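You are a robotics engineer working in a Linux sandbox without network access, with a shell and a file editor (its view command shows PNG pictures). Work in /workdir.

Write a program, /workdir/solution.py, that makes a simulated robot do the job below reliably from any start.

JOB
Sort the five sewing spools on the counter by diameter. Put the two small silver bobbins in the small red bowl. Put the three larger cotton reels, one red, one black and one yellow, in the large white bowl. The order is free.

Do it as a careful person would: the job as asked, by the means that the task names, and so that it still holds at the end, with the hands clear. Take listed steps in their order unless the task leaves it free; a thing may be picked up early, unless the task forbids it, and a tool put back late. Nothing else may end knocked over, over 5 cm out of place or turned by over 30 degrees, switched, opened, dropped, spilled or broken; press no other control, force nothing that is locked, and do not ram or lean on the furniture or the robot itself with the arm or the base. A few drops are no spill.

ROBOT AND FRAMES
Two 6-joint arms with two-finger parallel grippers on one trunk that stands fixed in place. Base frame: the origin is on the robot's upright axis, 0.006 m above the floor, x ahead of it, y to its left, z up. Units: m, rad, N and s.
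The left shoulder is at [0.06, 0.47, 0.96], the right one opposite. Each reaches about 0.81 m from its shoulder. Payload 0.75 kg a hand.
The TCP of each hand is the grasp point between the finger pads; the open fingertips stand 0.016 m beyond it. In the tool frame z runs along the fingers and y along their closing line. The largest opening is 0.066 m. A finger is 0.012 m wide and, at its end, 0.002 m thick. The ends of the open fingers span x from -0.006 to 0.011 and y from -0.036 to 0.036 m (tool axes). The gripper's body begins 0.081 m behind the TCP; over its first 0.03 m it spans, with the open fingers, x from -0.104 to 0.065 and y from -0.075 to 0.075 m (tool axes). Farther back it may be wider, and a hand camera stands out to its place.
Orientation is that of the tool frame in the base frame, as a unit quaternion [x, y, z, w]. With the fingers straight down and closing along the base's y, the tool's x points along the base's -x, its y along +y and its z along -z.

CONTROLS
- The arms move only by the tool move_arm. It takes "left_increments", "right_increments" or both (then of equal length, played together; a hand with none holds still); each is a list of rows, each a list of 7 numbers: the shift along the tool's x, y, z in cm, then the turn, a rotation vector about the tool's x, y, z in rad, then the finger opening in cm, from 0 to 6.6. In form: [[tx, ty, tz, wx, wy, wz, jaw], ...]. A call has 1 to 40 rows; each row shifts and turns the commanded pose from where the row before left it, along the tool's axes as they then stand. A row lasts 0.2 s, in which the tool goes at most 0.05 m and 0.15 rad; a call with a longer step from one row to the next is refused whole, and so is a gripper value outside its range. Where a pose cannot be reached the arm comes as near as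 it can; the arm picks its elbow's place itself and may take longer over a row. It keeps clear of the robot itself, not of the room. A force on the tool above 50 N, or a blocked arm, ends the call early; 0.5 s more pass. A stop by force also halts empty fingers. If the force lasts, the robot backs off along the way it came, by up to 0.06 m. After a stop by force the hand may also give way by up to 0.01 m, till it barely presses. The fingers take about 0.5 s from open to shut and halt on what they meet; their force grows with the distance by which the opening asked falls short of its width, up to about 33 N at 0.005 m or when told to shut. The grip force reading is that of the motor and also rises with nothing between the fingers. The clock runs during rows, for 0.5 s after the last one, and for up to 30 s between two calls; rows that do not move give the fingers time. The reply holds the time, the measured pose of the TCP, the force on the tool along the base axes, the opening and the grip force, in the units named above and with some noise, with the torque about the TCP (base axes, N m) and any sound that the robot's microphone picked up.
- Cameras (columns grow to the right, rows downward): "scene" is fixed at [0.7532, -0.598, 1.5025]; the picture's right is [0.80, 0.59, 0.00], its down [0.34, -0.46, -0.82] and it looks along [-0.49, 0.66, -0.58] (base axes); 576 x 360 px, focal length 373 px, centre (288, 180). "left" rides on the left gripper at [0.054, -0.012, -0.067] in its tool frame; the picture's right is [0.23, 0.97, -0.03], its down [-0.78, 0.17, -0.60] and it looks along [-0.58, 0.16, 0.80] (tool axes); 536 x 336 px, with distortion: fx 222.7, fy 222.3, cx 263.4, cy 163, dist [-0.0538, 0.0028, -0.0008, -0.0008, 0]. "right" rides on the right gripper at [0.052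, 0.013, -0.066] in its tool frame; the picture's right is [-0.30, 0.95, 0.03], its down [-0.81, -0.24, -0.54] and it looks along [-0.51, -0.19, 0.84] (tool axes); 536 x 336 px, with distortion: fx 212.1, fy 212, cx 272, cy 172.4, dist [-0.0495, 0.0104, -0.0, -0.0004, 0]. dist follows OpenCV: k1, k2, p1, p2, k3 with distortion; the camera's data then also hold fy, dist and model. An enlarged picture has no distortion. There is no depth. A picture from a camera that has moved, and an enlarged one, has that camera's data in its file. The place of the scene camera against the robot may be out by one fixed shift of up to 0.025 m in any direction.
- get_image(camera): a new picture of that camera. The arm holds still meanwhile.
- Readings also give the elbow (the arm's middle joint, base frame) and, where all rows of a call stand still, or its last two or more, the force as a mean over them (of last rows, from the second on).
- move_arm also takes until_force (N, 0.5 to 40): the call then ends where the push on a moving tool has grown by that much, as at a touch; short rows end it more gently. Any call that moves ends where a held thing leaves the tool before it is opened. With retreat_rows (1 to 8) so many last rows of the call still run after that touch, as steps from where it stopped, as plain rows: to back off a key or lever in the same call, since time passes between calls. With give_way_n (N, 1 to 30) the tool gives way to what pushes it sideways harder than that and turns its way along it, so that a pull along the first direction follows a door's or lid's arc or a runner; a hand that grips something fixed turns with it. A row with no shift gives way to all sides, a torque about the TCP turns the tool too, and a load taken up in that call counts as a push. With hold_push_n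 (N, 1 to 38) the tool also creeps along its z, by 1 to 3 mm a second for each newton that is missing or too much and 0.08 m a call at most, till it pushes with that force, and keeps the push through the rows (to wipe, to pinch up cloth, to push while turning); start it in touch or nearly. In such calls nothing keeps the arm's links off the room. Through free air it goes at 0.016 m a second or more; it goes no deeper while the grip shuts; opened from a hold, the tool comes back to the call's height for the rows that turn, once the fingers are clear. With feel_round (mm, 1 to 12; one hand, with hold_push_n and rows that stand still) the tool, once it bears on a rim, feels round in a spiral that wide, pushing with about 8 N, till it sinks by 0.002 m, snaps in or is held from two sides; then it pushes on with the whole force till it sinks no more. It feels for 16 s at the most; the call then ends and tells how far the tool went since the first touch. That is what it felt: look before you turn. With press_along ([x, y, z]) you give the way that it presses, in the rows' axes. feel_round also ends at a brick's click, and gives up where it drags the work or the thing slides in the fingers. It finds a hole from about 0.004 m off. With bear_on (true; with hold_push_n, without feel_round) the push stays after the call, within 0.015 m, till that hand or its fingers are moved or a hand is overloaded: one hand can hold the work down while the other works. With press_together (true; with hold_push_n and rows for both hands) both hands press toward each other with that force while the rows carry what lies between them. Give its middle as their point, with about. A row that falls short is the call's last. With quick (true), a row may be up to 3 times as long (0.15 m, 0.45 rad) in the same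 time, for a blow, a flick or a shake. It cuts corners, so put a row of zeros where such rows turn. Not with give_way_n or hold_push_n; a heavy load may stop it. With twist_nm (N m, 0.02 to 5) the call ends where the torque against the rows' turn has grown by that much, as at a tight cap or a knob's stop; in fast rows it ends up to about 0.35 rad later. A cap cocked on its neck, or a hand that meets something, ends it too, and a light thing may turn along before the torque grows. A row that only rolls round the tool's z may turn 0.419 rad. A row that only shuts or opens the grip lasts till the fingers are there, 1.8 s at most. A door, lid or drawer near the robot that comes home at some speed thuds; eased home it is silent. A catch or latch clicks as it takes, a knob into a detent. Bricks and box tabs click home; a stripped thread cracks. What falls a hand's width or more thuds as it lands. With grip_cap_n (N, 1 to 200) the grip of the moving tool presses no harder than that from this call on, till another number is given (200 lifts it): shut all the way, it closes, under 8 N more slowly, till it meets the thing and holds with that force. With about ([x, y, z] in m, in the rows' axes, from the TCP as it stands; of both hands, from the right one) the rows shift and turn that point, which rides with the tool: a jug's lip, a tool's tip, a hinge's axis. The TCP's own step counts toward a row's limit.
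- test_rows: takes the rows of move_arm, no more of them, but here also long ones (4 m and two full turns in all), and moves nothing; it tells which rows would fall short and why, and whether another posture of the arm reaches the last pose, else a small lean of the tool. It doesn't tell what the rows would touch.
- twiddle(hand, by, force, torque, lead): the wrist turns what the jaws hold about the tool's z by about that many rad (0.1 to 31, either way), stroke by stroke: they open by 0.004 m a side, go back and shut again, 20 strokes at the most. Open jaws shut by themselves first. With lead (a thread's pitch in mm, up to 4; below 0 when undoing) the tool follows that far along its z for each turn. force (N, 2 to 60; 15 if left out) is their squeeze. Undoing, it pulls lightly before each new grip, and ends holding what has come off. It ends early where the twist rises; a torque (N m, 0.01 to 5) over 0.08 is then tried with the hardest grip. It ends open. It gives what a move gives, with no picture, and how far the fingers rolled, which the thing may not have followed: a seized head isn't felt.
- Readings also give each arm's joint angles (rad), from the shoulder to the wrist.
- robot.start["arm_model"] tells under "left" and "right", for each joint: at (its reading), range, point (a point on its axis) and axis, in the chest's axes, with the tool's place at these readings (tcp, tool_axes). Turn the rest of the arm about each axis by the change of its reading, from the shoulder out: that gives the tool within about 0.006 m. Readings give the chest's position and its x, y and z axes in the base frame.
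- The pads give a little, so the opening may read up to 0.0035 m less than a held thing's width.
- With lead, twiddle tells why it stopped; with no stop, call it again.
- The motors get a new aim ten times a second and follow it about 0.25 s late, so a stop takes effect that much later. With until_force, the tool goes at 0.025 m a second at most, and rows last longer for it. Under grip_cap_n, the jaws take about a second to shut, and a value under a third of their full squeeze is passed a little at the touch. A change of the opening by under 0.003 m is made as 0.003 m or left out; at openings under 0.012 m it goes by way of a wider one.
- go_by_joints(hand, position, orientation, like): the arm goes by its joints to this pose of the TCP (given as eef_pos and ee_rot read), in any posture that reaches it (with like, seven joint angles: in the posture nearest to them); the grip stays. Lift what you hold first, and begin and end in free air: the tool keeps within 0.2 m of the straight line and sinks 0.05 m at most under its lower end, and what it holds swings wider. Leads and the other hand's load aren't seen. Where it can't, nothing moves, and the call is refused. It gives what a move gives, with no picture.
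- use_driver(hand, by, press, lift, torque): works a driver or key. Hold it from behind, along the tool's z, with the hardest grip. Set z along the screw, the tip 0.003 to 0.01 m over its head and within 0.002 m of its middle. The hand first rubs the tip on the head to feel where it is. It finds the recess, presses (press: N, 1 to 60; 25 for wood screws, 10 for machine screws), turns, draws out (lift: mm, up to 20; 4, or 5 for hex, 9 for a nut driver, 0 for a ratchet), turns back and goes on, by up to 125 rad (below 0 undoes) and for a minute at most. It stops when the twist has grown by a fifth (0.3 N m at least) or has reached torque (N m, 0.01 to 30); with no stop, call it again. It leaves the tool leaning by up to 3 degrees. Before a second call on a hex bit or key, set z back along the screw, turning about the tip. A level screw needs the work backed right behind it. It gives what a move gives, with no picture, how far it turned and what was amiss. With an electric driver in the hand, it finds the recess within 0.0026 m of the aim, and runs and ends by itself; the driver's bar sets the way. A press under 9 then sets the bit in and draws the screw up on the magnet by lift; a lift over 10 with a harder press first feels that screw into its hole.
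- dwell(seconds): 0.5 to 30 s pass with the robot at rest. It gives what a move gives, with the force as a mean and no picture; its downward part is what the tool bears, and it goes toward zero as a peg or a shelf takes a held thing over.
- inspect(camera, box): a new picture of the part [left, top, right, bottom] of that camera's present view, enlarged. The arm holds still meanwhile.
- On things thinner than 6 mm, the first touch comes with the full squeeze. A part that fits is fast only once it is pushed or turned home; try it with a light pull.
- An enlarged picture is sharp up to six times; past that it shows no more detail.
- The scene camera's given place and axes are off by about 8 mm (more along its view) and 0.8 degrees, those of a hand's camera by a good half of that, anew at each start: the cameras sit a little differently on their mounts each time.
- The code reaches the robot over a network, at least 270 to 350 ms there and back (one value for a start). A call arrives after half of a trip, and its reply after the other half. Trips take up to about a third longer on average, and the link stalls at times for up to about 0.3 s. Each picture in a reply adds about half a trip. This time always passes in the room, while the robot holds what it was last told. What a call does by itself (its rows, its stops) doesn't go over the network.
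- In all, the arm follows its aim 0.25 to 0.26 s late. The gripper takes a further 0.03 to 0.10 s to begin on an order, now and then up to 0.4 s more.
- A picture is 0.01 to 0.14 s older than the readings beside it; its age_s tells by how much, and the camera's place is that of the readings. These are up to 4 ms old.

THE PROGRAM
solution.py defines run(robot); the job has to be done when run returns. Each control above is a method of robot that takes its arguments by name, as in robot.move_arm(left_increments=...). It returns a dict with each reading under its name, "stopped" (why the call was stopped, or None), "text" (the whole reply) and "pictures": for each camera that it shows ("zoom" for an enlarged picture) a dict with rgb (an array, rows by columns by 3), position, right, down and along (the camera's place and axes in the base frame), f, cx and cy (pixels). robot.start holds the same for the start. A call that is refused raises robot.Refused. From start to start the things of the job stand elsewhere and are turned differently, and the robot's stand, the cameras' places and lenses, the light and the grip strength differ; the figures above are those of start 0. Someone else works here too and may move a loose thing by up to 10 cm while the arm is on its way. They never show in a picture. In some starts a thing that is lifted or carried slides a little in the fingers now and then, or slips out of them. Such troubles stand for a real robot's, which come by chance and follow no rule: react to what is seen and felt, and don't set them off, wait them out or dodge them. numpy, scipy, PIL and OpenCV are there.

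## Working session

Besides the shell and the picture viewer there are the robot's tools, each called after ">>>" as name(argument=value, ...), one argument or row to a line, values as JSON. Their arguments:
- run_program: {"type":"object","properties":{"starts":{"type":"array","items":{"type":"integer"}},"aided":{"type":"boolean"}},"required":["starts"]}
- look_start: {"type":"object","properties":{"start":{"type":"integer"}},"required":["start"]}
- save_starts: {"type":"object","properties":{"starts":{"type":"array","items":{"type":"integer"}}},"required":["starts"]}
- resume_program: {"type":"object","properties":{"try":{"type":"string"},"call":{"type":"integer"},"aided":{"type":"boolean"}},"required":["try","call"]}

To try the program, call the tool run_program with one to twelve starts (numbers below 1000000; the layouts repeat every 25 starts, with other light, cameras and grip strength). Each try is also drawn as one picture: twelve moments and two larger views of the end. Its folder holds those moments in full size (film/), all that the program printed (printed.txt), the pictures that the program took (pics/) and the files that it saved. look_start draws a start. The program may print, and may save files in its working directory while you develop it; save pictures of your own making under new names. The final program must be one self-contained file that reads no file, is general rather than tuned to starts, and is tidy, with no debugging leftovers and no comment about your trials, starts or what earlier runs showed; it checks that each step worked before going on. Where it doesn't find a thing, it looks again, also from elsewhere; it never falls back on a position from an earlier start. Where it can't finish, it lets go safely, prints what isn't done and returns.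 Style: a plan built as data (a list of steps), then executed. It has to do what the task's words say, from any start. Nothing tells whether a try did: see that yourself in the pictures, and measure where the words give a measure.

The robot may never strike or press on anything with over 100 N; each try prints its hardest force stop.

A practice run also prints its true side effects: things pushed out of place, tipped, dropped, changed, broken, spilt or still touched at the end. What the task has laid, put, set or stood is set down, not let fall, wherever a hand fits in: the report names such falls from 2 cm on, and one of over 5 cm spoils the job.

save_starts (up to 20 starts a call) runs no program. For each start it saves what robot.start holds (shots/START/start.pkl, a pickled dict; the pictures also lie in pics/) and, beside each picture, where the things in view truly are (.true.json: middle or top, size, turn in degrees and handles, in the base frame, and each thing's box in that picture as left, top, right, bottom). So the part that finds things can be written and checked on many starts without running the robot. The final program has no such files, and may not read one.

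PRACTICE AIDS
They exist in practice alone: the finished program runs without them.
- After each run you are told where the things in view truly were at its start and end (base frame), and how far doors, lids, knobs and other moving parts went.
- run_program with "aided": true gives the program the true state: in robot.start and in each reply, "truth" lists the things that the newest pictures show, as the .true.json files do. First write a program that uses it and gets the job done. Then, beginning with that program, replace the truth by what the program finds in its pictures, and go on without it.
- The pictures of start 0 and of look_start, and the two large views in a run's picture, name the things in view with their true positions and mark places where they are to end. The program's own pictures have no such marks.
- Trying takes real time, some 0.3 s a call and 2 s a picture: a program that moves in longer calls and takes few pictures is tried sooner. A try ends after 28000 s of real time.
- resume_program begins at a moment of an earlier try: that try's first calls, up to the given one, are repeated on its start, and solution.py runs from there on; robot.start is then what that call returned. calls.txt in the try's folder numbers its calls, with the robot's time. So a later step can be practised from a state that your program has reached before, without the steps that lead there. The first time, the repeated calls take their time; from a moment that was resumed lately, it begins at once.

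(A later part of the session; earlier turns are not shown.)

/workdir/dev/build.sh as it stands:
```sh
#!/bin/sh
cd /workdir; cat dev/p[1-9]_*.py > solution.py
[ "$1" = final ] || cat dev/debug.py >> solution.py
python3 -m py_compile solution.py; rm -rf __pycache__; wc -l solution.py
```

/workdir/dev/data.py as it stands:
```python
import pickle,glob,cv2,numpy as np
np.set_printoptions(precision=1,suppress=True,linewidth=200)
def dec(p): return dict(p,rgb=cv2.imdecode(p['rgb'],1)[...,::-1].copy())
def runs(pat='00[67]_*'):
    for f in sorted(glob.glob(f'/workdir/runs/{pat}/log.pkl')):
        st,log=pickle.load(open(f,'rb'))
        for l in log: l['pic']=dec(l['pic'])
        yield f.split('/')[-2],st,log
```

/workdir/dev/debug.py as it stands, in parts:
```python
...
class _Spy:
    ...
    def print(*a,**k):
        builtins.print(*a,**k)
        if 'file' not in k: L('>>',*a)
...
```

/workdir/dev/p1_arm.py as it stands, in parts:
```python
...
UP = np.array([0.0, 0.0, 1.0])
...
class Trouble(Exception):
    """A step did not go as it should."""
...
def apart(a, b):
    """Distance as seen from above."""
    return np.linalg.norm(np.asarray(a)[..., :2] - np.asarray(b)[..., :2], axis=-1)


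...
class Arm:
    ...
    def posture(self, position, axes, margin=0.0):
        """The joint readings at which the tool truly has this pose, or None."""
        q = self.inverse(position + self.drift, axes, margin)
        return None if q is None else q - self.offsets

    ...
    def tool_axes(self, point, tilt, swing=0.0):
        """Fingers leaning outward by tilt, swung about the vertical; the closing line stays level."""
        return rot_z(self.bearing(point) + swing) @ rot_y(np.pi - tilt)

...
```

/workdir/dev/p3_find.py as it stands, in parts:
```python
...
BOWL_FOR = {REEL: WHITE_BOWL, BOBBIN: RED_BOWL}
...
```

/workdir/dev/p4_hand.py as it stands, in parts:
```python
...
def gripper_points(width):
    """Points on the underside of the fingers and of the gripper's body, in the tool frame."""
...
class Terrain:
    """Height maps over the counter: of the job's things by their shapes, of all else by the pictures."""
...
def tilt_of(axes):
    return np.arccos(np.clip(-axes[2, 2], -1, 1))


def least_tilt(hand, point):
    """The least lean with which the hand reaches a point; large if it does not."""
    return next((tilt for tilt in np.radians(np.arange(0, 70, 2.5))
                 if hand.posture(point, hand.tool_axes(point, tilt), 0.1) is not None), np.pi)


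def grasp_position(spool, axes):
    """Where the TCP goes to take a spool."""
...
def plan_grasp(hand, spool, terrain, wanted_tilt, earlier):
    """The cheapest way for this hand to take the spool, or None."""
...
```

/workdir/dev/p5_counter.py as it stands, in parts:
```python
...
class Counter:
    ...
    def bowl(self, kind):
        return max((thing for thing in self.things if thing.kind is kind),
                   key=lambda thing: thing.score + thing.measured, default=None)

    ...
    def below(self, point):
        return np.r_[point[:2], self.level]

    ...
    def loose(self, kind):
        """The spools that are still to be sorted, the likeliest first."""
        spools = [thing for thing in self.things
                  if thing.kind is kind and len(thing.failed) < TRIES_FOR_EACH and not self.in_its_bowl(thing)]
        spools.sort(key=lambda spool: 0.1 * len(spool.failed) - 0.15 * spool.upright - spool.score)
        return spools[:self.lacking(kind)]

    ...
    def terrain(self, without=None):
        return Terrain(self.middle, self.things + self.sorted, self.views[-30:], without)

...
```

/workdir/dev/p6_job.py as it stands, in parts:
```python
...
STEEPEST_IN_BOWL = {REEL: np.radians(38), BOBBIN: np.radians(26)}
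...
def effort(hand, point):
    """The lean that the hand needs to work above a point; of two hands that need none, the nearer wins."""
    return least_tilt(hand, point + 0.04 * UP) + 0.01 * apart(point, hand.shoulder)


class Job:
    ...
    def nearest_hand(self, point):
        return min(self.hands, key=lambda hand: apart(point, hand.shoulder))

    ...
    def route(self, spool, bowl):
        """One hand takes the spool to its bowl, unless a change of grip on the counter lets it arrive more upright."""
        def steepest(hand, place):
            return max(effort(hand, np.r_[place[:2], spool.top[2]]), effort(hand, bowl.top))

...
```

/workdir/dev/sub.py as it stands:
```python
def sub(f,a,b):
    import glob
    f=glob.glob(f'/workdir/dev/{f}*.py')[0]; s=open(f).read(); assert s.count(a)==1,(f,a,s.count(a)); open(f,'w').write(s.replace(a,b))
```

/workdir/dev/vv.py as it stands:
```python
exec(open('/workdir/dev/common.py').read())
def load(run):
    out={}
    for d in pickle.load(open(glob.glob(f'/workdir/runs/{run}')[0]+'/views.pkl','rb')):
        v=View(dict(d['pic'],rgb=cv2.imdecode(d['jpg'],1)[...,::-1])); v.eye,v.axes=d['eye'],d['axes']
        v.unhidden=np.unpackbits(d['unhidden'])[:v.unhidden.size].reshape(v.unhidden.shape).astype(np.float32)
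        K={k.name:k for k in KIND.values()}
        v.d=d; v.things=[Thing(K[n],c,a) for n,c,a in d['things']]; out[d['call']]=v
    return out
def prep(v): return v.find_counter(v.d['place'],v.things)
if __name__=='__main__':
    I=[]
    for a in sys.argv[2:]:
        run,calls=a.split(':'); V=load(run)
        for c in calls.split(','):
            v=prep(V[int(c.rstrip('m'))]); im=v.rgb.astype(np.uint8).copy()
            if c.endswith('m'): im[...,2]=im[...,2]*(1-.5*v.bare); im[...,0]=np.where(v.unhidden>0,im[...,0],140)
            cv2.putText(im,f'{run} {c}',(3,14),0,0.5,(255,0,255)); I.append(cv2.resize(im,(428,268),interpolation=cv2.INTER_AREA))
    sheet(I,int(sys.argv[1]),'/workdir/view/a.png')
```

```bash
cd /workdir; cut -c1-210 runs/019_start79/log.txt | head -150; ls runs/019_start79
```

```text
[0 0s] SURVEY None None None None
[6 7s]   scene: whi [553.  30. 941.] s0.96  | red [ 488. -422.  932.] s0.93  | cot [ 538. -130.  936.] s0.92  | bob [ 460. -130.  918.] s0.73  | bob [ 444. -249.  918.] s0.68  | cot [ 689. -171.  936.] s0.90  |
[6 7s] CHECK_BOWL right red [ 488. -422.  932.] s0.9 None None
[10 22s]   seen red [ 487. -406.  940.] s0.97 err[ 2.  -4.7 -0.5] t0 level 919.0 skew [-2.   1.2 -0. ]
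[11 22s]   in bowl: 
[11 22s] CHECK_BOWL left whi [553.  30. 941.] s0.96 e None None
[16 36s]   seen whi [546.  41. 948.] s0.98 err[-1.8  5.7 -1.3] t0 level 918.2 skew [ 0.7 -1.4 -0.1]
[17 36s]   in bowl: 
[17 36s] LOOK_OVER right None None [ 0.5 -0.2  0.9]
[20 50s]   known: whi [546.  41. 948.] s0.98 err[-1.8  5.7 -1.3] t0 | red [ 487. -406.  940.] s0.97 err[ 2.  -4.7 -0.5] t0 | cot [ 538. -130.  936.] s0.92 err[  5.1 -12.5  -8.1] t0 | bob [ 464. -117.  924.] s0.
[20 50s] PICK right cot [ 538. -130.  936.] s0.9 left None
[23 55s]   seen cot [ 532. -111.  944.] s0.94 err[-0.6  6.2  0.3] t0 level 920.0 skew [-3.3  2.4  0.1]
[23 55s]   grasp tilt 10 swing 10 open 53 cost 0.07 at [ 534. -110.  961.]
[26 62s]   seen cot [ 532. -109.  944.] s0.94 err[-0.9  8.1  0.4] t0 level 920.4 skew [-3.7  2.1  0.1]
[28 68s]   settled [-0.6  0.8 -1.3] [-0.3  0.1  0.2]
[30 72s]   took 25.9 [ 4.8 -0.  16.5]
[30 72s] SET_DOWN right cot [ 532. -109.  944.] s0.9 left None
[30 72s]   release tilt 10 swing -30 open 35 cost 3.31 at [478. -54. 962.]
[32 78s]   carried at 169.0 w 25.9
[33 78s]   held: true - thought (tool) [  0.2 -10.7   2.3] tilt 9 thought 12
[33 78s]   release tilt 10 swing 0 open 35 cost 2.83 at [482. -46. 962.]
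[34 83s]   carried at 121.6 w 25.9
[35 83s]   held: true - thought (tool) [ 5.  -8.9  0.5] tilt 5 thought 6
[35 83s]   release tilt 10 swing 0 open 35 cost 2.75 at [482. -46. 962.]
[36 86s]   carried at 99.2 w 25.9
[38 90s]   settled [-0.2 -0.2 -1. ] [ 0.3  0.1 -0.2]
[41 96s] PICK left cot [480. -48. 944.] s0.94 e None None
[46 107s]   seen cot [482. -53. 940.] s0.94 err[-1.1  4.4 -4.1] t0 level 916.5 skew [ 1.2 -1.8 -0.2]
[46 107s]   grasp tilt 50 swing 40 open 43 cost 2.74 at [482. -53. 955.]
[49 115s]   seen cot [491. -45. 942.] s0.94 err[ 7.8 11.6 -2.1] t0 level 917.9 skew [-0.6 -0.2 -4. ]
[49 115s]   grasp tilt 60 swing 40 open 43 cost 7.71 at [490. -45. 957.]
[52 126s]   seen cot [499. -48. 941.] s0.94 err[16.3  9.2 -2.6] t0 level 917.3 skew [ 1.2  1.2 -2.6]
[52 126s]   grasp tilt 40 swing -30 open 53 cost 16.80 at [499. -48. 958.]
[56 138s]   seen cot [483. -51. 941.] s0.94 err[ 0.2  6.  -3. ] t0 level 916.9 skew [ 0.6 -0.8  0. ]
[56 138s]   grasp tilt 45 swing 30 open 43 cost 5.84 at [483. -51. 957.]
[61 149s]   seen cot [490. -48. 940.] s0.94 err[ 6.8  9.5 -3.8] t0 level 916.7 skew [ 1.1 -0.1 -2.6]
[63 158s]   settled [ 0.5 -0.1  0.3] [0.2 0.2 0. ]
[65 162s]   took 25.9 [14.2  0.  11.1]
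[65 162s] PUT left cot [490. -48. 940.] s0.94 e None None
[65 162s]   release tilt 37 swing 15 open 35 cost 0.93 at [578.  40. 968.]
[67 167s]   carried at 130.3 w 25.9
[68 167s]   held: true - thought (tool) [-3.  -8.3 -3.3] tilt 7 thought 8
[69 167s]   seen whi [550.  43. 946.] s0.98 err[ 1.9  8.1 -3.4] t0 level 916.3 skew [ 1.2 -0.8 -1.1]
[69 167s]   release tilt 37 swing 15 open 35 cost 0.94 at [575.  37. 968.]
[71 177s]   carried at 107.1 w 25.9
[72 179s]   settled [0.6 0.8 0.4] [-0.1 -0.2  0.1]
[75 185s] CHECK_BOWL left whi [550.  43. 946.] s0.98 e None None
[79 189s]   seen whi [545.  40. 947.] s0.98 err[-3.2  5.4 -2. ] t0 level 916.6 skew [ 1.  -1.6 -0.5]
[80 189s]   in bowl: cot [564.  38. 946.] s0.94 err[-0.5  3.8 -5.4] t0
[80 189s] PICK right cot [ 589. -212.  941.] s0.9 left None
[84 203s]   seen cot [ 603. -215.  945.] s0.96 err[-0.4  3.9  1.3] t0 level 920.5 skew [-3.7  2.5  0. ]
[84 203s]   grasp tilt 15 swing 0 open 53 cost 0.14 at [ 604. -214.  962.]
[87 208s]   seen cot [ 602. -213.  946.] s0.96 err[-0.5  6.3  1.7] t0 level 920.8 skew [-3.8  2.5 -0.3]
[89 214s]   settled [-0.4  0.5  0.5] [ 0. -0.  0.]
[91 218s]   took 25.9 [ 3.7 -0.  11. ]
[91 218s] SET_DOWN right cot [ 602. -213.  946.] s0.9 left None
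[91 218s]   release tilt 15 swing 60 open 35 cost 3.13 at [468. -54. 958.]
[93 224s]   carried at 116.5 w 25.9
[94 224s]   held: true - thought (tool) [ 8.5  0.8 -5.6] tilt 4 thought 0
[94 224s]   release tilt 15 swing 60 open 35 cost 3.13 at [468. -54. 958.]
[95 228s]   carried at 90.6 w 25.9
[96 231s]   settled [ 0.5 -0.5 -0.2] [-0.1 -0.2  0.2]
[99 238s] PICK left cot [468. -55. 946.] s0.96 e None None
[104 250s]   seen cot [470. -52. 941.] s0.97 err[-0.4  5.2 -3.1] t0 level 916.7 skew [ 1.  -1.7 -0.5]
[104 250s]   grasp tilt 35 swing 20 open 43 cost 3.57 at [470. -52. 958.]
[108 257s]   seen cot [476. -49. 941.] s0.97 err[ 5.5  7.6 -3.4] t0 level 916.6 skew [ 0.5 -1.3 -2.7]
[110 266s]   settled [0.2 0.2 1.6] [ 0.2  0.1 -0. ]
[112 269s]   took 25.9 [12.3 -0.  14.5]
[112 269s] PUT left cot [476. -49. 941.] s0.97 e None None
[112 269s]   release tilt 35 swing 0 open 35 cost 2.83 at [539.  59. 968.]
[114 274s]   carried at 131.5 w 25.9
[115 274s]   held: true - thought (tool) [-3.1 -7.1 -2.5] tilt 1 thought 0
[116 274s]   seen whi [548.  41. 946.] s0.98 err[ 0.5  5.9 -2.6] t0 level 916.8 skew [ 0.9 -1.7 -0.9]
[116 274s]   release tilt 35 swing 0 open 35 cost 2.83 at [543.  60. 968.]
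[118 282s]   carried at 107.9 w 25.9
[119 285s]   settled [ 0.2  0.6 -0.6] [ 0.1  0.2 -0. ]
[122 291s] CHECK_BOWL left whi [548.  41. 946.] s0.98 e None None
[126 295s]   seen whi [546.  42. 946.] s0.98 err[-1.6  5.5 -2.8] t0 level 916.8 skew [ 0.9 -1.7 -0.9]
[127 295s]   in bowl: cot [563.  40. 946.] s0.94 err[-0.7  4.5 -5.2] t0 | cot [538.  62. 946.] s0.97 err[-0.   5.3 -4.5] t0
[127 295s] PICK right cot [ 680. -151.  944.] s0.9 left None
[131 308s]   seen cot [ 675. -151.  947.] s0.94 err[-5.4  7.4  3.1] t0 level 921.1 skew [-3.8  2.8 -0.3]
[131 308s]   grasp tilt 50 swing -30 open 43 cost 13.60 at [ 675. -151.  962.]
[134 314s]   seen cot [ 673. -140.  954.] s0.94 err[-7.4 17.8  9.8] t0 level 929.2 skew [-3.1  4.  -1.1]
[134 314s]   grasp tilt 50 swing -30 open 53 cost 5.73 at [ 673. -140.  969.]
[137 323s]   seen cot [ 672. -140.  953.] s0.94 err[-8.2 18.1  9.1] t0 level 929.0 skew [-2.7  5.  -0.9]
[139 332s]   settled [-0.  -0.5  0.1] [ 0.2 -0.   0.3]
[141 336s]   took 25.9 [12.1  0.   8.9]
[141 336s] SET_DOWN right cot [ 672. -140.  953.] s0.9 left None
[141 336s]   release tilt 50 swing 60 open 35 cost 3.56 at [468. -53. 969.]
[143 346s]   carried at 162.4 w 25.9
[144 346s]   held: true - thought (tool) [ -4.5  -2.5 -12.6] tilt 7 thought 1
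[144 346s]   release tilt 50 swing 60 open 35 cost 3.56 at [468. -53. 969.]
[145 350s]   carried at 96.4 w 25.9
[147 354s]   settled [-0.3  0.5 -0.9] [0.1 0.  0. ]
[150 360s] PICK left cot [468. -54. 953.] s0.94 e None None
[156 374s] >> Step pick failed: the cotton reel is not where it was thought to be.
[156 374s] PICK right cot [ 649. -132.  943.] s0.7 None None
[161 390s] >> Step pick failed: the cotton reel is not where it was thought to be.
[161 390s] LOOK_OVER right None None [ 0.6 -0.1  0.9]
[163 402s]   known: whi [534.  18. 958.] s0.98 err[-13.8 -17.7   9.5] t0 | red [ 487. -406.  940.] s0.97 err[ 2.  -4.7 -0.5] t0 | bob [ 451. -110.  923.] s0.93 err[-6.9 10.1 -3.4] t0 | bob [ 448. -221.  922.] s
[163 402s] SURVEY None None None None
[167 410s]   scene: whi [534.  18. 958.] s0.98  | red [ 487. -406.  940.] s0.97  | bob [ 457. -108.  935.] s0.93  | bob [ 441. -224.  935.] s0.90  | cot(lying) [463.  -6. 944.] s0.91 
[167 410s] PICK left cot(lying) [463.  -6. 944.]  None None
[170 423s]   seen cot(lying) [462. -14. 931.] s0.96 err[-1.7  5.1 -4.4] t90 level 916.5 skew [ 0.9 -1.7 -0.9]
[170 423s]   grasp tilt 45 swing 66 open 66 cost 11.70 at [460. -14. 937.]
[174 436s]   seen cot(lying) [472.  -9. 934.] s0.96 err[ 7.7 10.3 -0.7] t90 level 918.8 skew [-0.6 -0.4 -3.5]
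[174 436s]   grasp tilt 25 swing -23 open 53 cost 18.05 at [472.  -8. 941.]
[179 460s]   seen cot(lying) [466. -12. 933.] s0.96 err[ 1.6  6.5 -2.4] t90 level 917.1 skew [-0.1 -0.5 -0.4]
[182 474s]   settled [ 1.6 -2.   8.6] [-1.  -1.9 -1.2]
[185 483s] >> Step pick failed: the left hand missed the cotton reel.
[185 483s] PICK left cot(lying) [466. -12. 933.]  None None
[190 489s]   seen cot(lying) [463. -14. 931.] s0.96 err[ 1.4  5.4 -4.1] t90 level 916.6 skew [ 0.7 -1.7 -1. ]
[190 489s]   grasp tilt 25 swing -20 open 53 cost 20.32 at [463. -13. 938.]
[194 504s]   seen cot(lying) [464. -14. 933.] s0.96 err[ 1.9  5.1 -2.3] t90 level 917.5 skew [ 0.5 -1.4 -0.4]
[197 518s]   settled [ 1.5 -2.2  9.6] [-1.3 -1.7 -0.5]
[200 527s] >> Step pick failed: the left hand missed the cotton reel.
[200 527s] PICK left cot(lying) [464. -14. 933.]  None None
[205 533s]   seen cot(lying) [460. -14. 931.] s0.96 err[ 1.   5.5 -3.8] t90 level 916.9 skew [ 0.6 -1.9 -1.2]
[205 533s]   grasp tilt 45 swing -15 open 53 cost 20.64 at [459. -12. 937.]
[209 548s]   seen cot(lying) [461. -17. 931.] s0.96 err[ 1.7  2.3 -3.7] t90 level 917.4 skew [ 0.5 -1.6 -0.1]
[212 562s]   settled [ 0.3  0.7 -0.8] [ 0.1  0.3 -0.1]
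[214 566s]   took 26.3 [ 4.  -0.   7.6]
[214 566s] PUT left cot(lying) [461. -17. 931.]  None None
[214 566s]   release tilt 45 swing 0 open 35 cost 11.69 at [524.  -2. 949.]
[216 571s]   carried at 137.9 w 26.3
[217 571s]   held: true - thought (tool) [-3.9 -6.1 -3. ] tilt 90 thought 89
[219 571s]   seen whi [578. -14. 944.] s0.98 err[-1.6  1.4 -5.5] t0 level 917.0 skew [ 0.6 -2.  -0.9]
[219 571s]   release tilt 45 swing 15 open 35 cost 13.41 at [561. -28. 949.]
[220 580s]   carried at 136.3 w 26.3
[221 580s]   held: true - thought (tool) [-0.8 -9.7 -4.5] tilt 90 thought 89
[222 580s]   seen whi [584. -11. 943.] s0.98 err[ 3.8  4.  -6.3] t0 level 916.4 skew [ 1.8 -1.5 -1. ]
[222 580s]   release tilt 45 swing 0 open 35 cost 13.39 at [567. -25. 948.]
[223 588s]   carried at 135.3 w 26.1
[224 588s]   held: true - thought (tool) [-3.2 -6.8 -3.2] tilt 90 thought 89
[225 588s]   seen whi [581.  -9. 946.] s0.98 err[ 0.9  6.  -3.2] t0 level 917.2 skew [ 0.4 -2.3 -0.6]
[225 588s]   release tilt 45 swing 0 open 35 cost 11.39 at [565. -23. 949.]
[227 599s]   carried at 93.6 w 26.1
[229 603s]   settled [ 0.6 -0.9  9.2] [-1.3 -0.7  0.2]
[233 610s] CHECK_BOWL left whi [581.  -9. 946.] s0.98 e None None
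[238 617s]   seen whi [570. -12. 946.] s0.98 err[-0.7  5.1 -3.3] t0 level 917.0 skew [ 0.3 -2.2 -0.7]
[239 617s]   in bowl: cot [592. -23. 946.] s0.94 err[ 0.2  3.9 -5. ] t0 | cot(lying) [577.   6. 937.] s0.97 err[ 1.9  3.9 -5.3] t89 | cot(lying) [548. -21. 948.] s0.96 err[-8.5 12.8  5.5] t90
[239 617s] PICK right bob [ 441. -224.  935.] s0.9 None None
[243 632s]   seen bob [ 443. -229.  925.] s0.95 err[-0.3  4.7 -1.4] t0 level 920.9 skew [-3.9  2.7 -0.5]
[243 632s]   grasp tilt 15 swing 90 open 44 cost 1.39 at [ 443. -229.  938.]
[247 647s]   seen bob [ 445. -235.  920.] s0.95 err[ 2.2 -0.6 -6.1] t0 level 914.2 skew [-0.9  0.3  0.2]
[249 659s]   settled [ 0.4 -0.2 -0.1] [-0.1  0.2  0.1]
[251 664s]   took 19.6 [ 3.1  0.  13. ]
[251 664s] PUT right bob [ 445. -235.  920.] s0.9 None None
[251 664s]   release tilt 15 swing 0 open 27 cost 1.76 at [ 496. -394.  942.]
[253 672s]   carried at 147.6 w 19.6
calls.txt
film
film.png
log.txt
pics
printed.txt
solution.py
views.pkl
```

View /workdir/runs/019_start79/film.png

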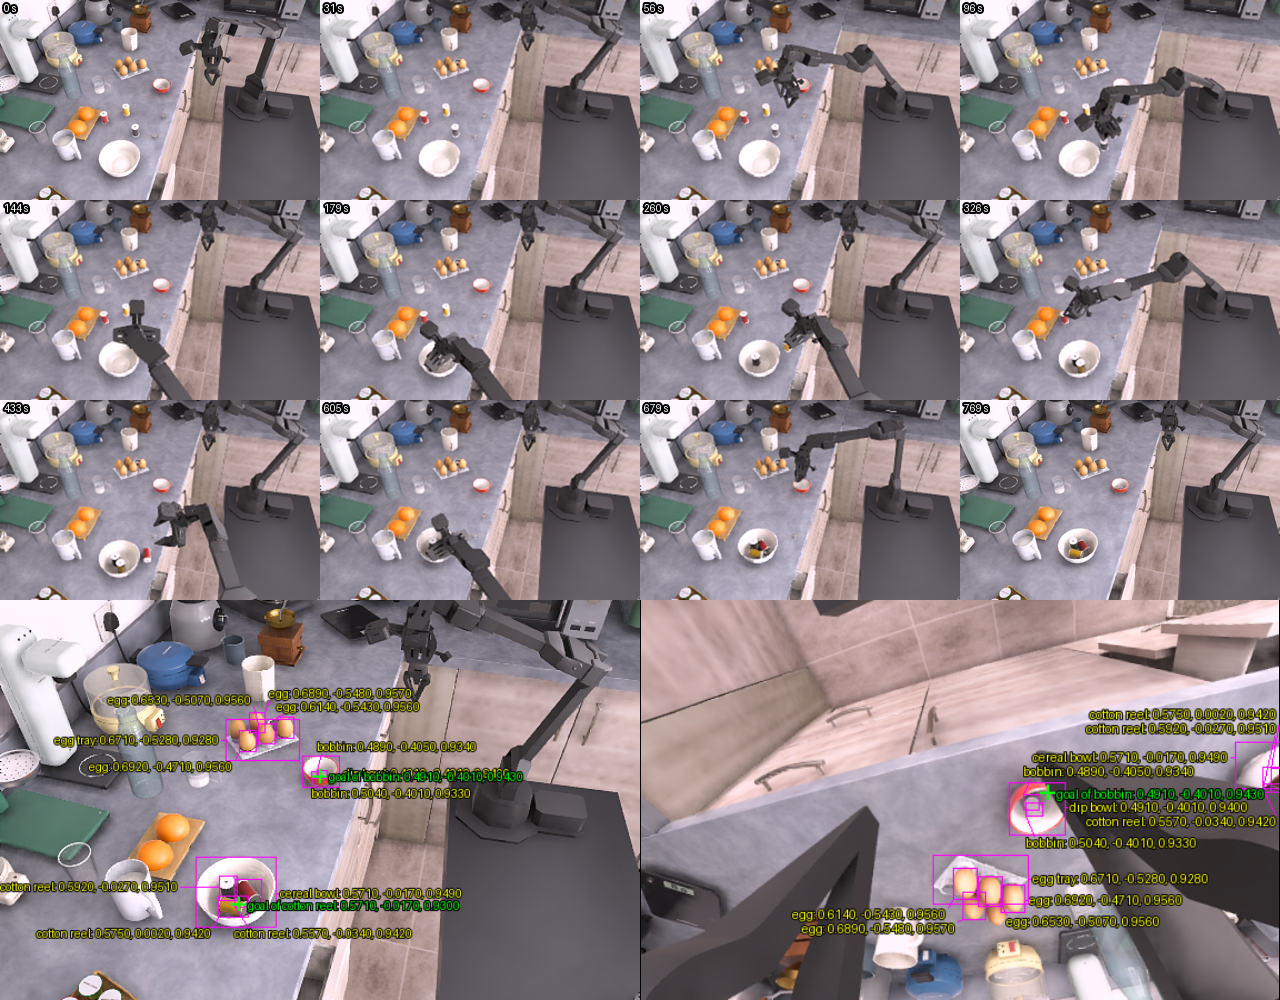

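```bash
cd /workdir; grep -l SET_DOWN runs/01[3-9]*/log.txt; for f in $(grep -l SET_DOWN runs/01[3-9]*/log.txt); do echo $f $(grep -c SET_DOWN $f); done; grep -E "PICK|grasp|release" runs/013_start29/log.txt | cut -c1-120; ls shots | head -50
```

```text
runs/013_start13/log.txt
runs/013_start2/log.txt
runs/013_start9/log.txt
runs/014_start14/log.txt
runs/014_start16/log.txt
runs/014_start19/log.txt
runs/015_start20/log.txt
runs/015_start22/log.txt
runs/015_start23/log.txt
runs/016_start16/log.txt
runs/016_start17/log.txt
runs/016_start19/log.txt
runs/017_start64/log.txt
runs/017_start65/log.txt
runs/017_start66/log.txt
runs/017_start67/log.txt
runs/017_start68/log.txt
runs/017_start69/log.txt
runs/018_start55/log.txt
runs/018_start65/log.txt
runs/018_start70/log.txt
runs/018_start72/log.txt
runs/018_start73/log.txt
runs/018_start74/log.txt
runs/019_start75/log.txt
runs/019_start78/log.txt
runs/019_start79/log.txt
runs/019_start82/log.txt
runs/019_start83/log.txt
runs/019_start97/log.txt
runs/013_start13/log.txt 1
runs/013_start2/log.txt 1
runs/013_start9/log.txt 3
runs/014_start14/log.txt 2
runs/014_start16/log.txt 1
runs/014_start19/log.txt 1
runs/015_start20/log.txt 1
runs/015_start22/log.txt 5
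runs/015_start23/log.txt 3
runs/016_start16/log.txt 1
runs/016_start17/log.txt 1
runs/016_start19/log.txt 2
runs/017_start64/log.txt 1
runs/017_start65/log.txt 5
runs/017_start66/log.txt 2
runs/017_start67/log.txt 1
runs/017_start68/log.txt 1
runs/017_start69/log.txt 2
runs/018_start55/log.txt 3
runs/018_start65/log.txt 2
runs/018_start70/log.txt 1
runs/018_start72/log.txt 4
runs/018_start73/log.txt 2
runs/018_start74/log.txt 3
runs/019_start75/log.txt 2
runs/019_start78/log.txt 2
runs/019_start79/log.txt 3
runs/019_start82/log.txt 4
runs/019_start83/log.txt 1
runs/019_start97/log.txt 3
[19 46s] PICK right cot [ 545. -108.  939.] s0.8 None None
[22 50s]   grasp tilt 40 swing 0 open 53 cost 1.18 at [ 533. -110.  960.]
[25 58s]   grasp tilt 40 swing 0 open 53 cost 1.18 at [ 532. -102.  962.]
[32 78s]   release tilt 40 swing -15 open 34 cost 2.64 at [564.  25. 969.]
[36 82s]   release tilt 40 swing 0 open 34 cost 2.69 at [551.  38. 969.]
[39 87s]   release tilt 40 swing 0 open 34 cost 0.66 at [541.  68. 970.]
[42 92s]   release tilt 40 swing 0 open 34 cost 0.66 at [542.  66. 970.]
[53 112s] PICK right cot [ 614. -205.  944.] s0.9 None None
[56 120s]   grasp tilt 40 swing 0 open 53 cost 1.00 at [ 599. -214.  962.]
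[59 125s]   grasp tilt 40 swing 0 open 53 cost 1.00 at [ 601. -204.  963.]
[66 144s]   release tilt 32 swing 0 open 34 cost 3.24 at [519.  39. 972.]
[70 150s]   release tilt 32 swing 0 open 34 cost 3.24 at [520.  38. 972.]
[82 173s] PICK right cot [ 674. -137.  946.] s0.8 None None
[85 180s]   grasp tilt 40 swing -20 open 43 cost 1.51 at [ 672. -151.  962.]
[88 187s]   grasp tilt 50 swing -20 open 43 cost 2.06 at [ 680. -142.  964.]
[96 208s]   release tilt 42 swing -30 open 33 cost 6.34 at [549.  24. 973.]
[101 215s]   release tilt 42 swing -15 open 33 cost 6.17 at [548.  39. 973.]
[104 221s]   release tilt 42 swing -15 open 33 cost 6.28 at [547.  37. 973.]
[115 242s] PICK right bob [ 449. -228.  921.] s0.8 None None
[119 252s]   grasp tilt 15 swing 0 open 44 cost 0.14 at [ 441. -229.  939.]
[126 268s]   release tilt 23 swing 0 open 27 cost 1.54 at [ 498. -391.  951.]
[130 274s]   release tilt 23 swing 0 open 27 cost 1.65 at [ 495. -395.  952.]
[141 293s] PICK right bob [ 457. -113.  925.] s0.6 None None
[145 302s]   grasp tilt 15 swing 0 open 44 cost 0.14 at [ 454. -113.  939.]
[152 319s]   release tilt 1 swing 0 open 27 cost 4.91 at [ 500. -398.  961.]
[156 326s]   release tilt 1 swing 0 open 27 cost 4.99 at [ 501. -398.  961.]
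0
1
10
11
12
13
14
15
16
17
18
19
2
20
21
22
23
24
25
26
27
28
29
3
30
31
32
33
34
35
36
37
38
39
4
5
55
6
64
65
66
67
68
69
7
70
72
73
74
75
```

```bash
cd /workdir; cat dev/t_terr.py; cat dev/common.py | head -40; cat dev/t_rel.py
```

```text
import sys; sys.path.insert(0,'/workdir/dev')
from vv import *
I=[]
for a in sys.argv[1:]:
    run,c=a.split(':'); c=int(c); V=load(run)
    G=[prep(v) for k,v in V.items() if k<=c and 'glance' in v.d['by']][-30:]
    v=G[-1]; mid=np.r_[np.mean([t.centre[:2] for t in v.things if t.kind.inside][:2],0),v.d['place'][2]]
    T=Terrain(mid,v.things,G,None)
    im=np.dstack([T.clutter/.11*255,T.bare*80,T.known[0][::4,::4]/.06*255]).clip(0,255).astype(np.uint8)[::-1,::-1][35:105,14:126]
    print([(t.kind.name,(t.centre*1000).round()) for t in v.things])
    p=v.rgb.astype(np.uint8).copy(); q=p.copy(); q[...,2]=q[...,2]*(1-.5*v.bare)
    I+=[cv2.resize(x,(428,268),interpolation=cv2.INTER_AREA) for x in (p,q,im)]
sheet(I,3,'/workdir/view/a.png')
import sys,time; sys.path.insert(0,'/workdir/dev')
from data import *; from sheet import sheet
exec(''.join(open(f).read() for f in sorted(glob.glob('/workdir/dev/p[1-9]_*.py'))))
KIND={'bobbin':BOBBIN,'cotton reel':REEL,'dip bowl':RED_BOWL,'cereal bowl':WHITE_BOWL}
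def draw(im,v,t,col=(0,255,0)):
    P,T,S=outline_of(v,t.kind,t.centre,t.axis)
    for p in v.project(P)[S]: cv2.circle(im,tuple(np.round(p).astype(int)),1,col,-1)
    cv2.putText(im,f'{t.kind.name[0]}{t.score:.2f}',tuple(v.project(P).max(0).astype(int)),0,0.4,col)
exec(open('/workdir/dev/common.py').read())
class R: start=pickle.load(open('/workdir/shots/0/start.pkl','rb'))
job=Job(R); h=job.hands[0]; lv=0.91
def clear(P,things):
    out=[]
    for t in things:
        r=apart(P,t.centre); z=P[:,2]-lv
        if t.kind.inside:
            pr=np.array(t.kind.inside+((t.kind.radius,t.kind.height),)); pr=np.vstack([np.linspace(a,b,20) for a,b in zip(pr,pr[1:])])
            d=np.hypot(r[:,None]-pr[:,0],z[:,None]-pr[:,1]).min(1)*np.where((z<np.interp(r,*pr.T))&(r<t.kind.radius),-1,1)
        else:
            a,b=r-t.kind.radius,P[:,2]-t.top[2]; d=np.where((a<0)&(b<0),np.maximum(a,b),np.hypot(np.maximum(a,0),np.maximum(b,0)))
        out.append(round(d.min()*1000))
    return out
for kind,cases in((REEL,[(.4,0),(.5,15),(.5,35),(.58,15),(.62,25),(.66,30),(.7,40),(.72,45),(.5,45)]),(BOBBIN,[(.3,0),(.4,10),(.5,5),(.5,25),(.58,15),(.63,25),(.68,35)])):
  for d,tl in cases:
    bk=BOWL_FOR[kind]; b=Thing(bk,np.r_[(h.shoulder+d*rot_z(-.7)[:,0])[:2],lv+bk.height/2],UP); T=[b]; s=f'{kind.name[:3]} d{d} t{tl}:'
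    for i in range(kind.count):
        sp=Thing(kind,np.r_[.4,0,lv+kind.height/2],UP); ax=h.tool_axes(sp.centre,np.radians(tl)); p=grasp_position(sp,ax,lv)
        h.held=replace(sp,centre=ax.T@(sp.centre-p),axis=ax.T@UP); h.held_width=0.026 if kind is REEL else 0.02; h.grasp_tilt=np.radians(tl)
        ter=Terrain(np.r_[b.centre[:2],lv],T,[],None); t0=time.time(); m=plan_release(h,job.places_in(b,h),ter,None); t0=time.time()-t0
        if m is None: s+=' None'; break
        c=m.position+m.axes@h.held.centre; o=rot_z(.7)@(c-b.centre)
        s+=f" | r{np.hypot(*o[:2])*1000:.0f}@{np.degrees(np.arctan2(o[1],o[0])):.0f} z{(c[2]-kind.height/2-lv-.007)*1000:.0f} t{np.degrees(tilt_of(m.axes)):.0f} s{np.degrees(np.arctan2(-m.axes[0,1],m.axes[1,1])+.7):.0f} c{m.cost:.1f} {clear(m.position+gripper_points(m.opening)@m.axes.T,T)}"
        T.append(Thing(kind,np.r_[c[:2],lv+.007+kind.height/2],UP))
    print(s,round(t0,1))
```

```bash
cd /workdir/dev; cat > /tmp/e1.py <<'EOF'
from sub import sub
sub('p4','''def cheapest(moves, earlier):''','''def crowding(hand, spool, terrain):
    """How badly the hand would crowd other things in taking the spool head on."""
    axes = hand.tool_axes(spool.centre, min(least_tilt(hand, spool.top) + 0.1, 1.0))
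    return terrain.cost(grasp_position(spool, axes) + gripper_points(2 * spool.kind.radius + 0.024) @ axes.T)


def cheapest(moves, earlier):''')
sub('p4','''        if tilt > -0.25 and hand.posture(position, axes, 0.06) is not None:
            cost = (0.6 * terrain.cost(position + points @ axes.T) + spot_cost + 0.3 * swing ** 2 + tilt ** 2
                    + lean_cost * lean ** 2 + 400 * max(perch - 0.009, 0))''','''        joints = hand.posture(position, axes, 0.06)
        if tilt > -0.25 and joints is not None:
            cost = (0.6 * terrain.cost(position + points @ axes.T) + spot_cost + 0.3 * swing ** 2 + tilt ** 2
                    + 0.5 * joints[3] ** 2 + lean_cost * lean ** 2 + 400 * max(perch - 0.009, 0))''')
sub('p6','''        carrier = min(self.hands, key=lambda hand: steepest(hand, spool.centre))
        giver, taker = self.nearest_hand(spool.centre), self.nearest_hand(bowl.centre)
        lean = steepest(carrier, spool.centre)
        if lean > STEEPEST_IN_BOWL[spool.kind] and any(
                steepest(taker, place) < lean - 0.1
                for place, _ in self.meeting_places(self.counter.terrain(spool), giver, taker)[:1]):
''','''        terrain = self.counter.terrain(spool)
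        able = self.able_hands(spool, terrain) if spool.measured else self.hands
        carrier = min(able, key=lambda hand: steepest(hand, spool.centre))
        giver, taker = min(able, key=lambda hand: effort(hand, spool.top)), self.nearest_hand(bowl.centre)
        lean = steepest(carrier, spool.centre)
        if lean > STEEPEST_IN_BOWL[spool.kind] and any(
                steepest(taker, place) < lean - 0.1 - 0.02 * cost
                for place, cost in self.meeting_places(terrain, spool, giver, taker)[:1]):
''')
sub('p6','''    def meeting_places(self, terrain, giver, taker):''','''    def able_hands(self, spool, terrain):
        """Both hands, unless one of them has far less room to take the spool than the other."""
        grasps = {hand: plan_grasp(hand, spool, terrain, 0, None) for hand in self.hands}
        costs = {hand: grasp.cost if grasp else np.inf for hand, grasp in grasps.items()}
        return [hand for hand in self.hands if costs[hand] <= min(costs.values()) + CRAMPED]

    def meeting_places(self, terrain, spool, giver, taker):''')
sub('p6','''        for i in np.argsort(costs)[:400]:
            if len(chosen) < 10 and all(apart(places[i], place) > 0.02 for place, _ in chosen):
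                chosen.append((self.counter.below(places[i]), costs[i]))
        return chosen
''','''        for i in np.argsort(costs)[:800]:
            if len(chosen) < 40 and all(apart(places[i], place) > 0.02 for place, _ in chosen):
                place = self.counter.below(places[i])
                waiting = replace(spool, centre=place + spool.half_height * UP)
                chosen.append((place, costs[i] + 0.5 * crowding(taker, waiting, terrain)))
        return sorted(chosen, key=lambda choice: choice[1])[:10]
''')
sub('p6','self.meeting_places(terrain, hand, step.taker) + [','self.meeting_places(terrain, hand.spool, hand, step.taker) + [')
sub('p6','''        goals = ([place for place, _ in self.meeting_places(counter.terrain(spool), hand, step.taker)]
''','''        goals = ([place for place, _ in self.meeting_places(counter.terrain(spool), spool, hand, step.taker)]
''')
sub('p6','''            grasp = plan_grasp(hand, spool, counter.terrain(spool), effort(hand, goals[0]), grasp)
            if grasp is None:
                raise Trouble(f"the {hand.side} hand does not reach the {spool}")
''','''            terrain = counter.terrain(spool)
            grasp = plan_grasp(hand, spool, terrain, effort(hand, goals[0]), grasp)
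            if grasp is None or (grasp.cost > CRAMPED and hand not in self.able_hands(spool, terrain)):
                raise Trouble(f"the {hand.side} hand does not get at the {spool}")
''')
sub('p6','''TRAVEL_HEIGHT = 0.125
''','''TRAVEL_HEIGHT = 0.125
CRAMPED = 6  # the cost of a grasp from which on the gripper may touch other things
''')
EOF
python3 /tmp/e1.py 2>&1 | tail -3 || true; cp /tmp/e1.py ./_e.py; python3 _e.py; rm _e.py; cat vv.py | head -40
```

```text
  File "/tmp/e1.py", line 1, in <module>
    from sub import sub
ModuleNotFoundError: No module named 'sub'
exec(open('/workdir/dev/common.py').read())
def load(run):
    out={}
    for d in pickle.load(open(glob.glob(f'/workdir/runs/{run}')[0]+'/views.pkl','rb')):
        v=View(dict(d['pic'],rgb=cv2.imdecode(d['jpg'],1)[...,::-1])); v.eye,v.axes=d['eye'],d['axes']
        v.unhidden=np.unpackbits(d['unhidden'])[:v.unhidden.size].reshape(v.unhidden.shape).astype(np.float32)
        K={k.name:k for k in KIND.values()}
        v.d=d; v.things=[Thing(K[n],c,a) for n,c,a in d['things']]; out[d['call']]=v
    return out
def prep(v): return v.find_counter(v.d['place'],v.things)
if __name__=='__main__':
    I=[]
    for a in sys.argv[2:]:
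        run,calls=a.split(':'); V=load(run)
        for c in calls.split(','):
            v=prep(V[int(c.rstrip('m'))]); im=v.rgb.astype(np.uint8).copy()
            if c.endswith('m'): im[...,2]=im[...,2]*(1-.5*v.bare); im[...,0]=np.where(v.unhidden>0,im[...,0],140)
            cv2.putText(im,f'{run} {c}',(3,14),0,0.5,(255,0,255)); I.append(cv2.resize(im,(428,268),interpolation=cv2.INTER_AREA))
    sheet(I,int(sys.argv[1]),'/workdir/view/a.png')
```

```bash
cd /workdir/dev; cat > t_route.py <<'EOF'
import sys; sys.path.insert(0,'/workdir/dev')
from vv import *
for a in sys.argv[1:]:
    run,cs=a.split(':'); V=load(run); n=run.split('start')[1]
    import os
    class R: start=pickle.load(open(f'/workdir/shots/{n if os.path.exists("/workdir/shots/"+n) else int(n)%25}/start.pkl','rb')); Refused=Exception
    job=Job(R); C=job.counter
    for c in map(int,cs.split(',')):
        G=[v if v.bare is not None else prep(v) for k,v in V.items() if k<=c and 'glance' in v.d['by']][-30:]
        v=G[-1]; C.level=v.d['place'][2]; C.views=G; C.things=[t for t in v.things]; C.footing=[t.centre for g in G for t in g.things]
        for t in C.things: t.measured=True; t.score=.9
        for t in C.things:
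            if t.kind.inside: continue
            t0=time.time(); b=C.bowl(BOWL_FOR[t.kind]); r=job.route(t,b); t0=time.time()-t0
            s=f"{run} {c} {t.kind.name[:3]} {(t.centre*1000).round()} up{t.upright} {[(s.action,s.hand.side) for s in r]} {t0:.1f}s"
            if len(r)>2 or 1:
                giver,taker=r[0].hand,job.nearest_hand(b.centre); ter=C.terrain(t)
                for p,cost in job.meeting_places(ter,t,giver,taker)[:2]:
                    g=plan_grasp(taker,replace(t,centre=p+t.half_height*UP),ter,effort(taker,b.top),None)
                    s+=f" | {(p[:2]*1000).round()} c{cost:.1f} g{g and round(g.cost,1)} t{g and round(np.degrees(tilt_of(g.axes)))}"
            print(s)
    del V
EOF
timeout 500 python3 t_route.py 019_start79:22,169 017_start65:22 015_start22:22
```

```text
019_start79 22 cot [ 538. -130.  936.] upTrue [('pick', 'right'), ('put', 'right')] 0.2s | [461. -70.] c3.9 g0.8 t35 | [ 445. -174.] c5.2 g2.2 t60
019_start79 22 bob [ 465. -117.  924.] upTrue [('pick', 'right'), ('put', 'right')] 0.2s | [ 469. -166.] c0.1 g0.1 t15 | [ 517. -246.] c0.1 g0.1 t15
019_start79 22 bob [ 447. -229.  924.] upTrue [('pick', 'right'), ('put', 'right')] 0.2s | [ 485. -198.] c0.0 g0.1 t15 | [ 501. -214.] c0.0 g0.1 t15
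019_start79 22 cot [ 693. -157.  942.] upTrue [('pick', 'right'), ('put', 'right')] 0.2s | [461. -70.] c3.9 g0.8 t35 | [ 445. -174.] c5.2 g2.2 t60
019_start79 22 cot [ 612. -218.  942.] upTrue [('pick', 'right'), ('put', 'right')] 0.2s | [461. -70.] c3.9 g0.8 t35 | [ 445. -174.] c5.2 g2.2 t60
019_start79 22 cot [ 649. -132.  943.] upTrue [('pick', 'right'), ('put', 'right')] 0.2s | [461. -70.] c3.9 g0.8 t35 | [ 445. -174.] c5.2 g2.2 t60
019_start79 169 bob [ 457. -108.  935.] upTrue [('pick', 'right'), ('put', 'right')] 0.4s | [ 511. -234.] c0.0 g0.1 t15 | [ 503. -202.] c0.1 g0.1 t15
019_start79 169 bob [ 441. -224.  935.] upTrue [('pick', 'right'), ('put', 'right')] 0.4s | [ 487. -202.] c0.0 g0.1 t15 | [ 495. -226.] c0.0 g0.1 t15
019_start79 169 cot [463.  -6. 944.] upFalse [('pick', 'left'), ('put', 'left')] 0.3s | [ 423. -154.] c8.1 g4.7 t50 | [ 415. -130.] c8.6 g5.4 t45
017_start65 22 cot [ 469. -111.  926.] upTrue [('pick', 'right'), ('set_down', 'right'), ('pick', 'left'), ('put', 'left')] 0.3s | [418.  63.] c2.0 g0.0 t5 | [434. -57.] c2.1 g0.5 t25
017_start65 22 cot [454.  13. 926.] upTrue [('pick', 'left'), ('put', 'left')] 0.2s | [418.  71.] c1.3 g0.0 t5 | [418.  47.] c2.3 g0.0 t5
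017_start65 22 bob [402.  -5. 908.] upTrue [('pick', 'right'), ('put', 'right')] 0.2s | [ 474. -185.] c0.1 g0.1 t15 | [ 450. -177.] c0.2 g0.1 t15
017_start65 22 cot [582. -23. 926.] upTrue [('pick', 'right'), ('set_down', 'right'), ('pick', 'left'), ('put', 'left')] 0.2s | [418.  63.] c2.0 g0.0 t5 | [434. -57.] c2.1 g0.5 t25
017_start65 22 bob [ 590. -177.  908.] upTrue [('pick', 'right'), ('put', 'right')] 0.2s | [ 474. -185.] c0.1 g0.1 t15 | [ 450. -177.] c0.2 g0.1 t15
015_start22 22 cot [338.  42. 930.] upTrue [('pick', 'left'), ('put', 'left')] 0.3s | [396.  99.] c0.1 g0.0 t5 | [412. 115.] c0.1 g0.0 t5
015_start22 22 bob [ 465. -184.  918.] upTrue [('pick', 'right'), ('put', 'right')] 0.2s | [364. -69.] c0.1 g0.1 t15 | [380. -85.] c0.1 g0.1 t15
015_start22 22 cot [550. -48. 930.] upTrue [('pick', 'right'), ('set_down', 'right'), ('pick', 'left'), ('put', 'left')] 0.2s | [356. -37.] c0.7 g0.1 t10 | [380. -29.] c0.8 g0.1 t15
015_start22 22 cot [568.  -7. 930.] upTrue [('pick', 'right'), ('set_down', 'right'), ('pick', 'left'), ('put', 'left')] 0.2s | [356. -37.] c0.7 g0.1 t10 | [380. -29.] c0.8 g0.1 t15
015_start22 22 bob [568. 105. 912.] upTrue [('pick', 'left'), ('set_down', 'left'), ('pick', 'right'), ('put', 'right')] 0.2s | [356. -37.] c0.5 g0.1 t15 | [380. -29.] c0.6 g0.1 t15
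```

```bash
cd /workdir/dev; cat > /tmp/t.py <<'EOF'
import sys; sys.path.insert(0,'/workdir/dev')
from vv import *
V=load('019_start79')
class R: start=pickle.load(open(f'/workdir/shots/4/start.pkl','rb')); Refused=Exception
job=Job(R); C=job.counter
for c in (174,190):
    G=[v if v.bare is not None else prep(v) for k,v in V.items() if k<=c and 'glance' in v.d['by']][-30:]
    v=G[-1]; C.level=v.d['place'][2]; C.views=G; C.things=[t for t in v.things]
    for t in C.things:
        print(t.kind.name,(t.centre*1000).round(),t.axis.round(2))
        if not t.upright:
            for h in job.hands:
                g=plan_grasp(h,t,C.terrain(t),0,None); print(h.side,g.cost,np.degrees(tilt_of(g.axes)),g.opening,g.axes[:,2].round(2))
EOF
python3 /tmp/t.py; cd ..; python3 dev/vv.py 3 019_start79:20,22,130,133,169,170
```

```text
white bowl [534.  43. 958.] [0. 0. 1.]
red bowl [ 487. -406.  940.] [0. 0. 1.]
bobbin [ 457. -108.  935.] [0. 0. 1.]
bobbin [ 441. -224.  935.] [0. 0. 1.]
cotton reel [462. -14. 931.] [-0.3  1.   0. ]
left 11.401622539030132 40.000000000000014 0.066 [ 0.6  0.2 -0.8]
right 4.164088063385707 20.00000000000001 0.066 [ 0.3  0.1 -0.9]
white bowl [534.  43. 958.] [0. 0. 1.]
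red bowl [ 487. -406.  940.] [0. 0. 1.]
bobbin [ 457. -108.  935.] [0. 0. 1.]
bobbin [ 441. -224.  935.] [0. 0. 1.]
cotton reel [466. -12. 933.] [-0.2  1.   0.1]
left 17.74331310127491 25.000000000000004 0.0534 [ 0.1 -0.4 -0.9]
right 7.090988379124977 20.00000000000001 0.066 [ 0.3  0.1 -0.9]
```

View /workdir/view/a.png

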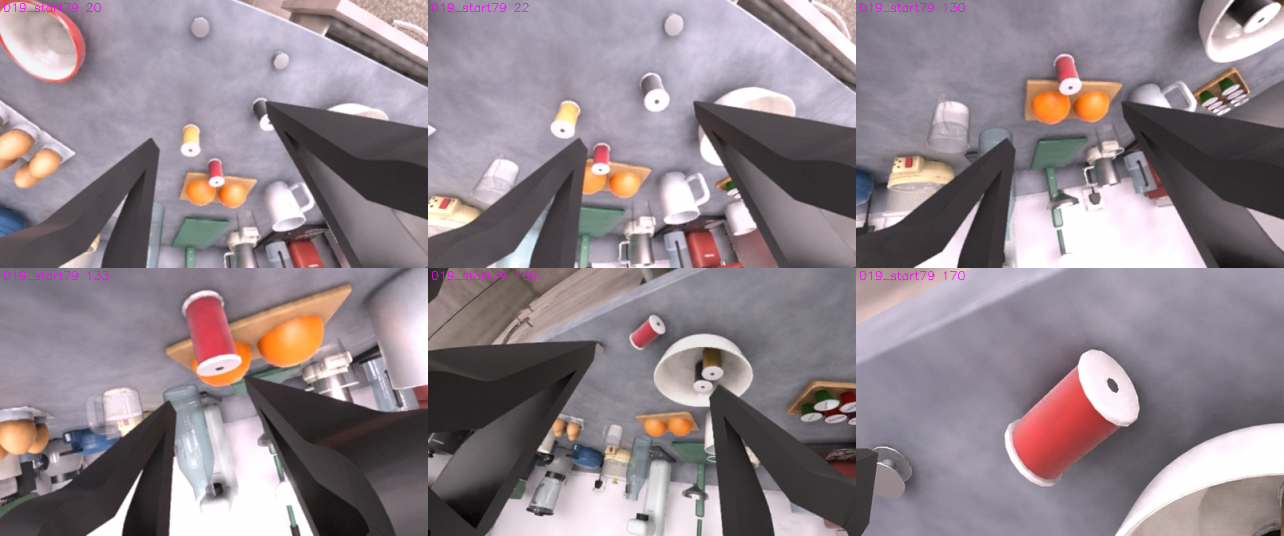

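```bash
cd /workdir/dev; cat > _e.py <<'EOF'
from sub import sub
sub('p5','''        return Terrain(self.middle, self.things + self.sorted, self.views[-30:], without)
''','''        things = [thing for thing in self.things if thing.measured or thing in self.bowls + self.loose(thing.kind)]
        return Terrain(self.middle, things + self.sorted, self.views[-30:], without)
''')
sub('p6','CRAMPED = 6 ','CRAMPED = 5 ')
EOF
python3 _e.py; rm _e.py; ./build.sh
```

```text
1644 solution.py
```

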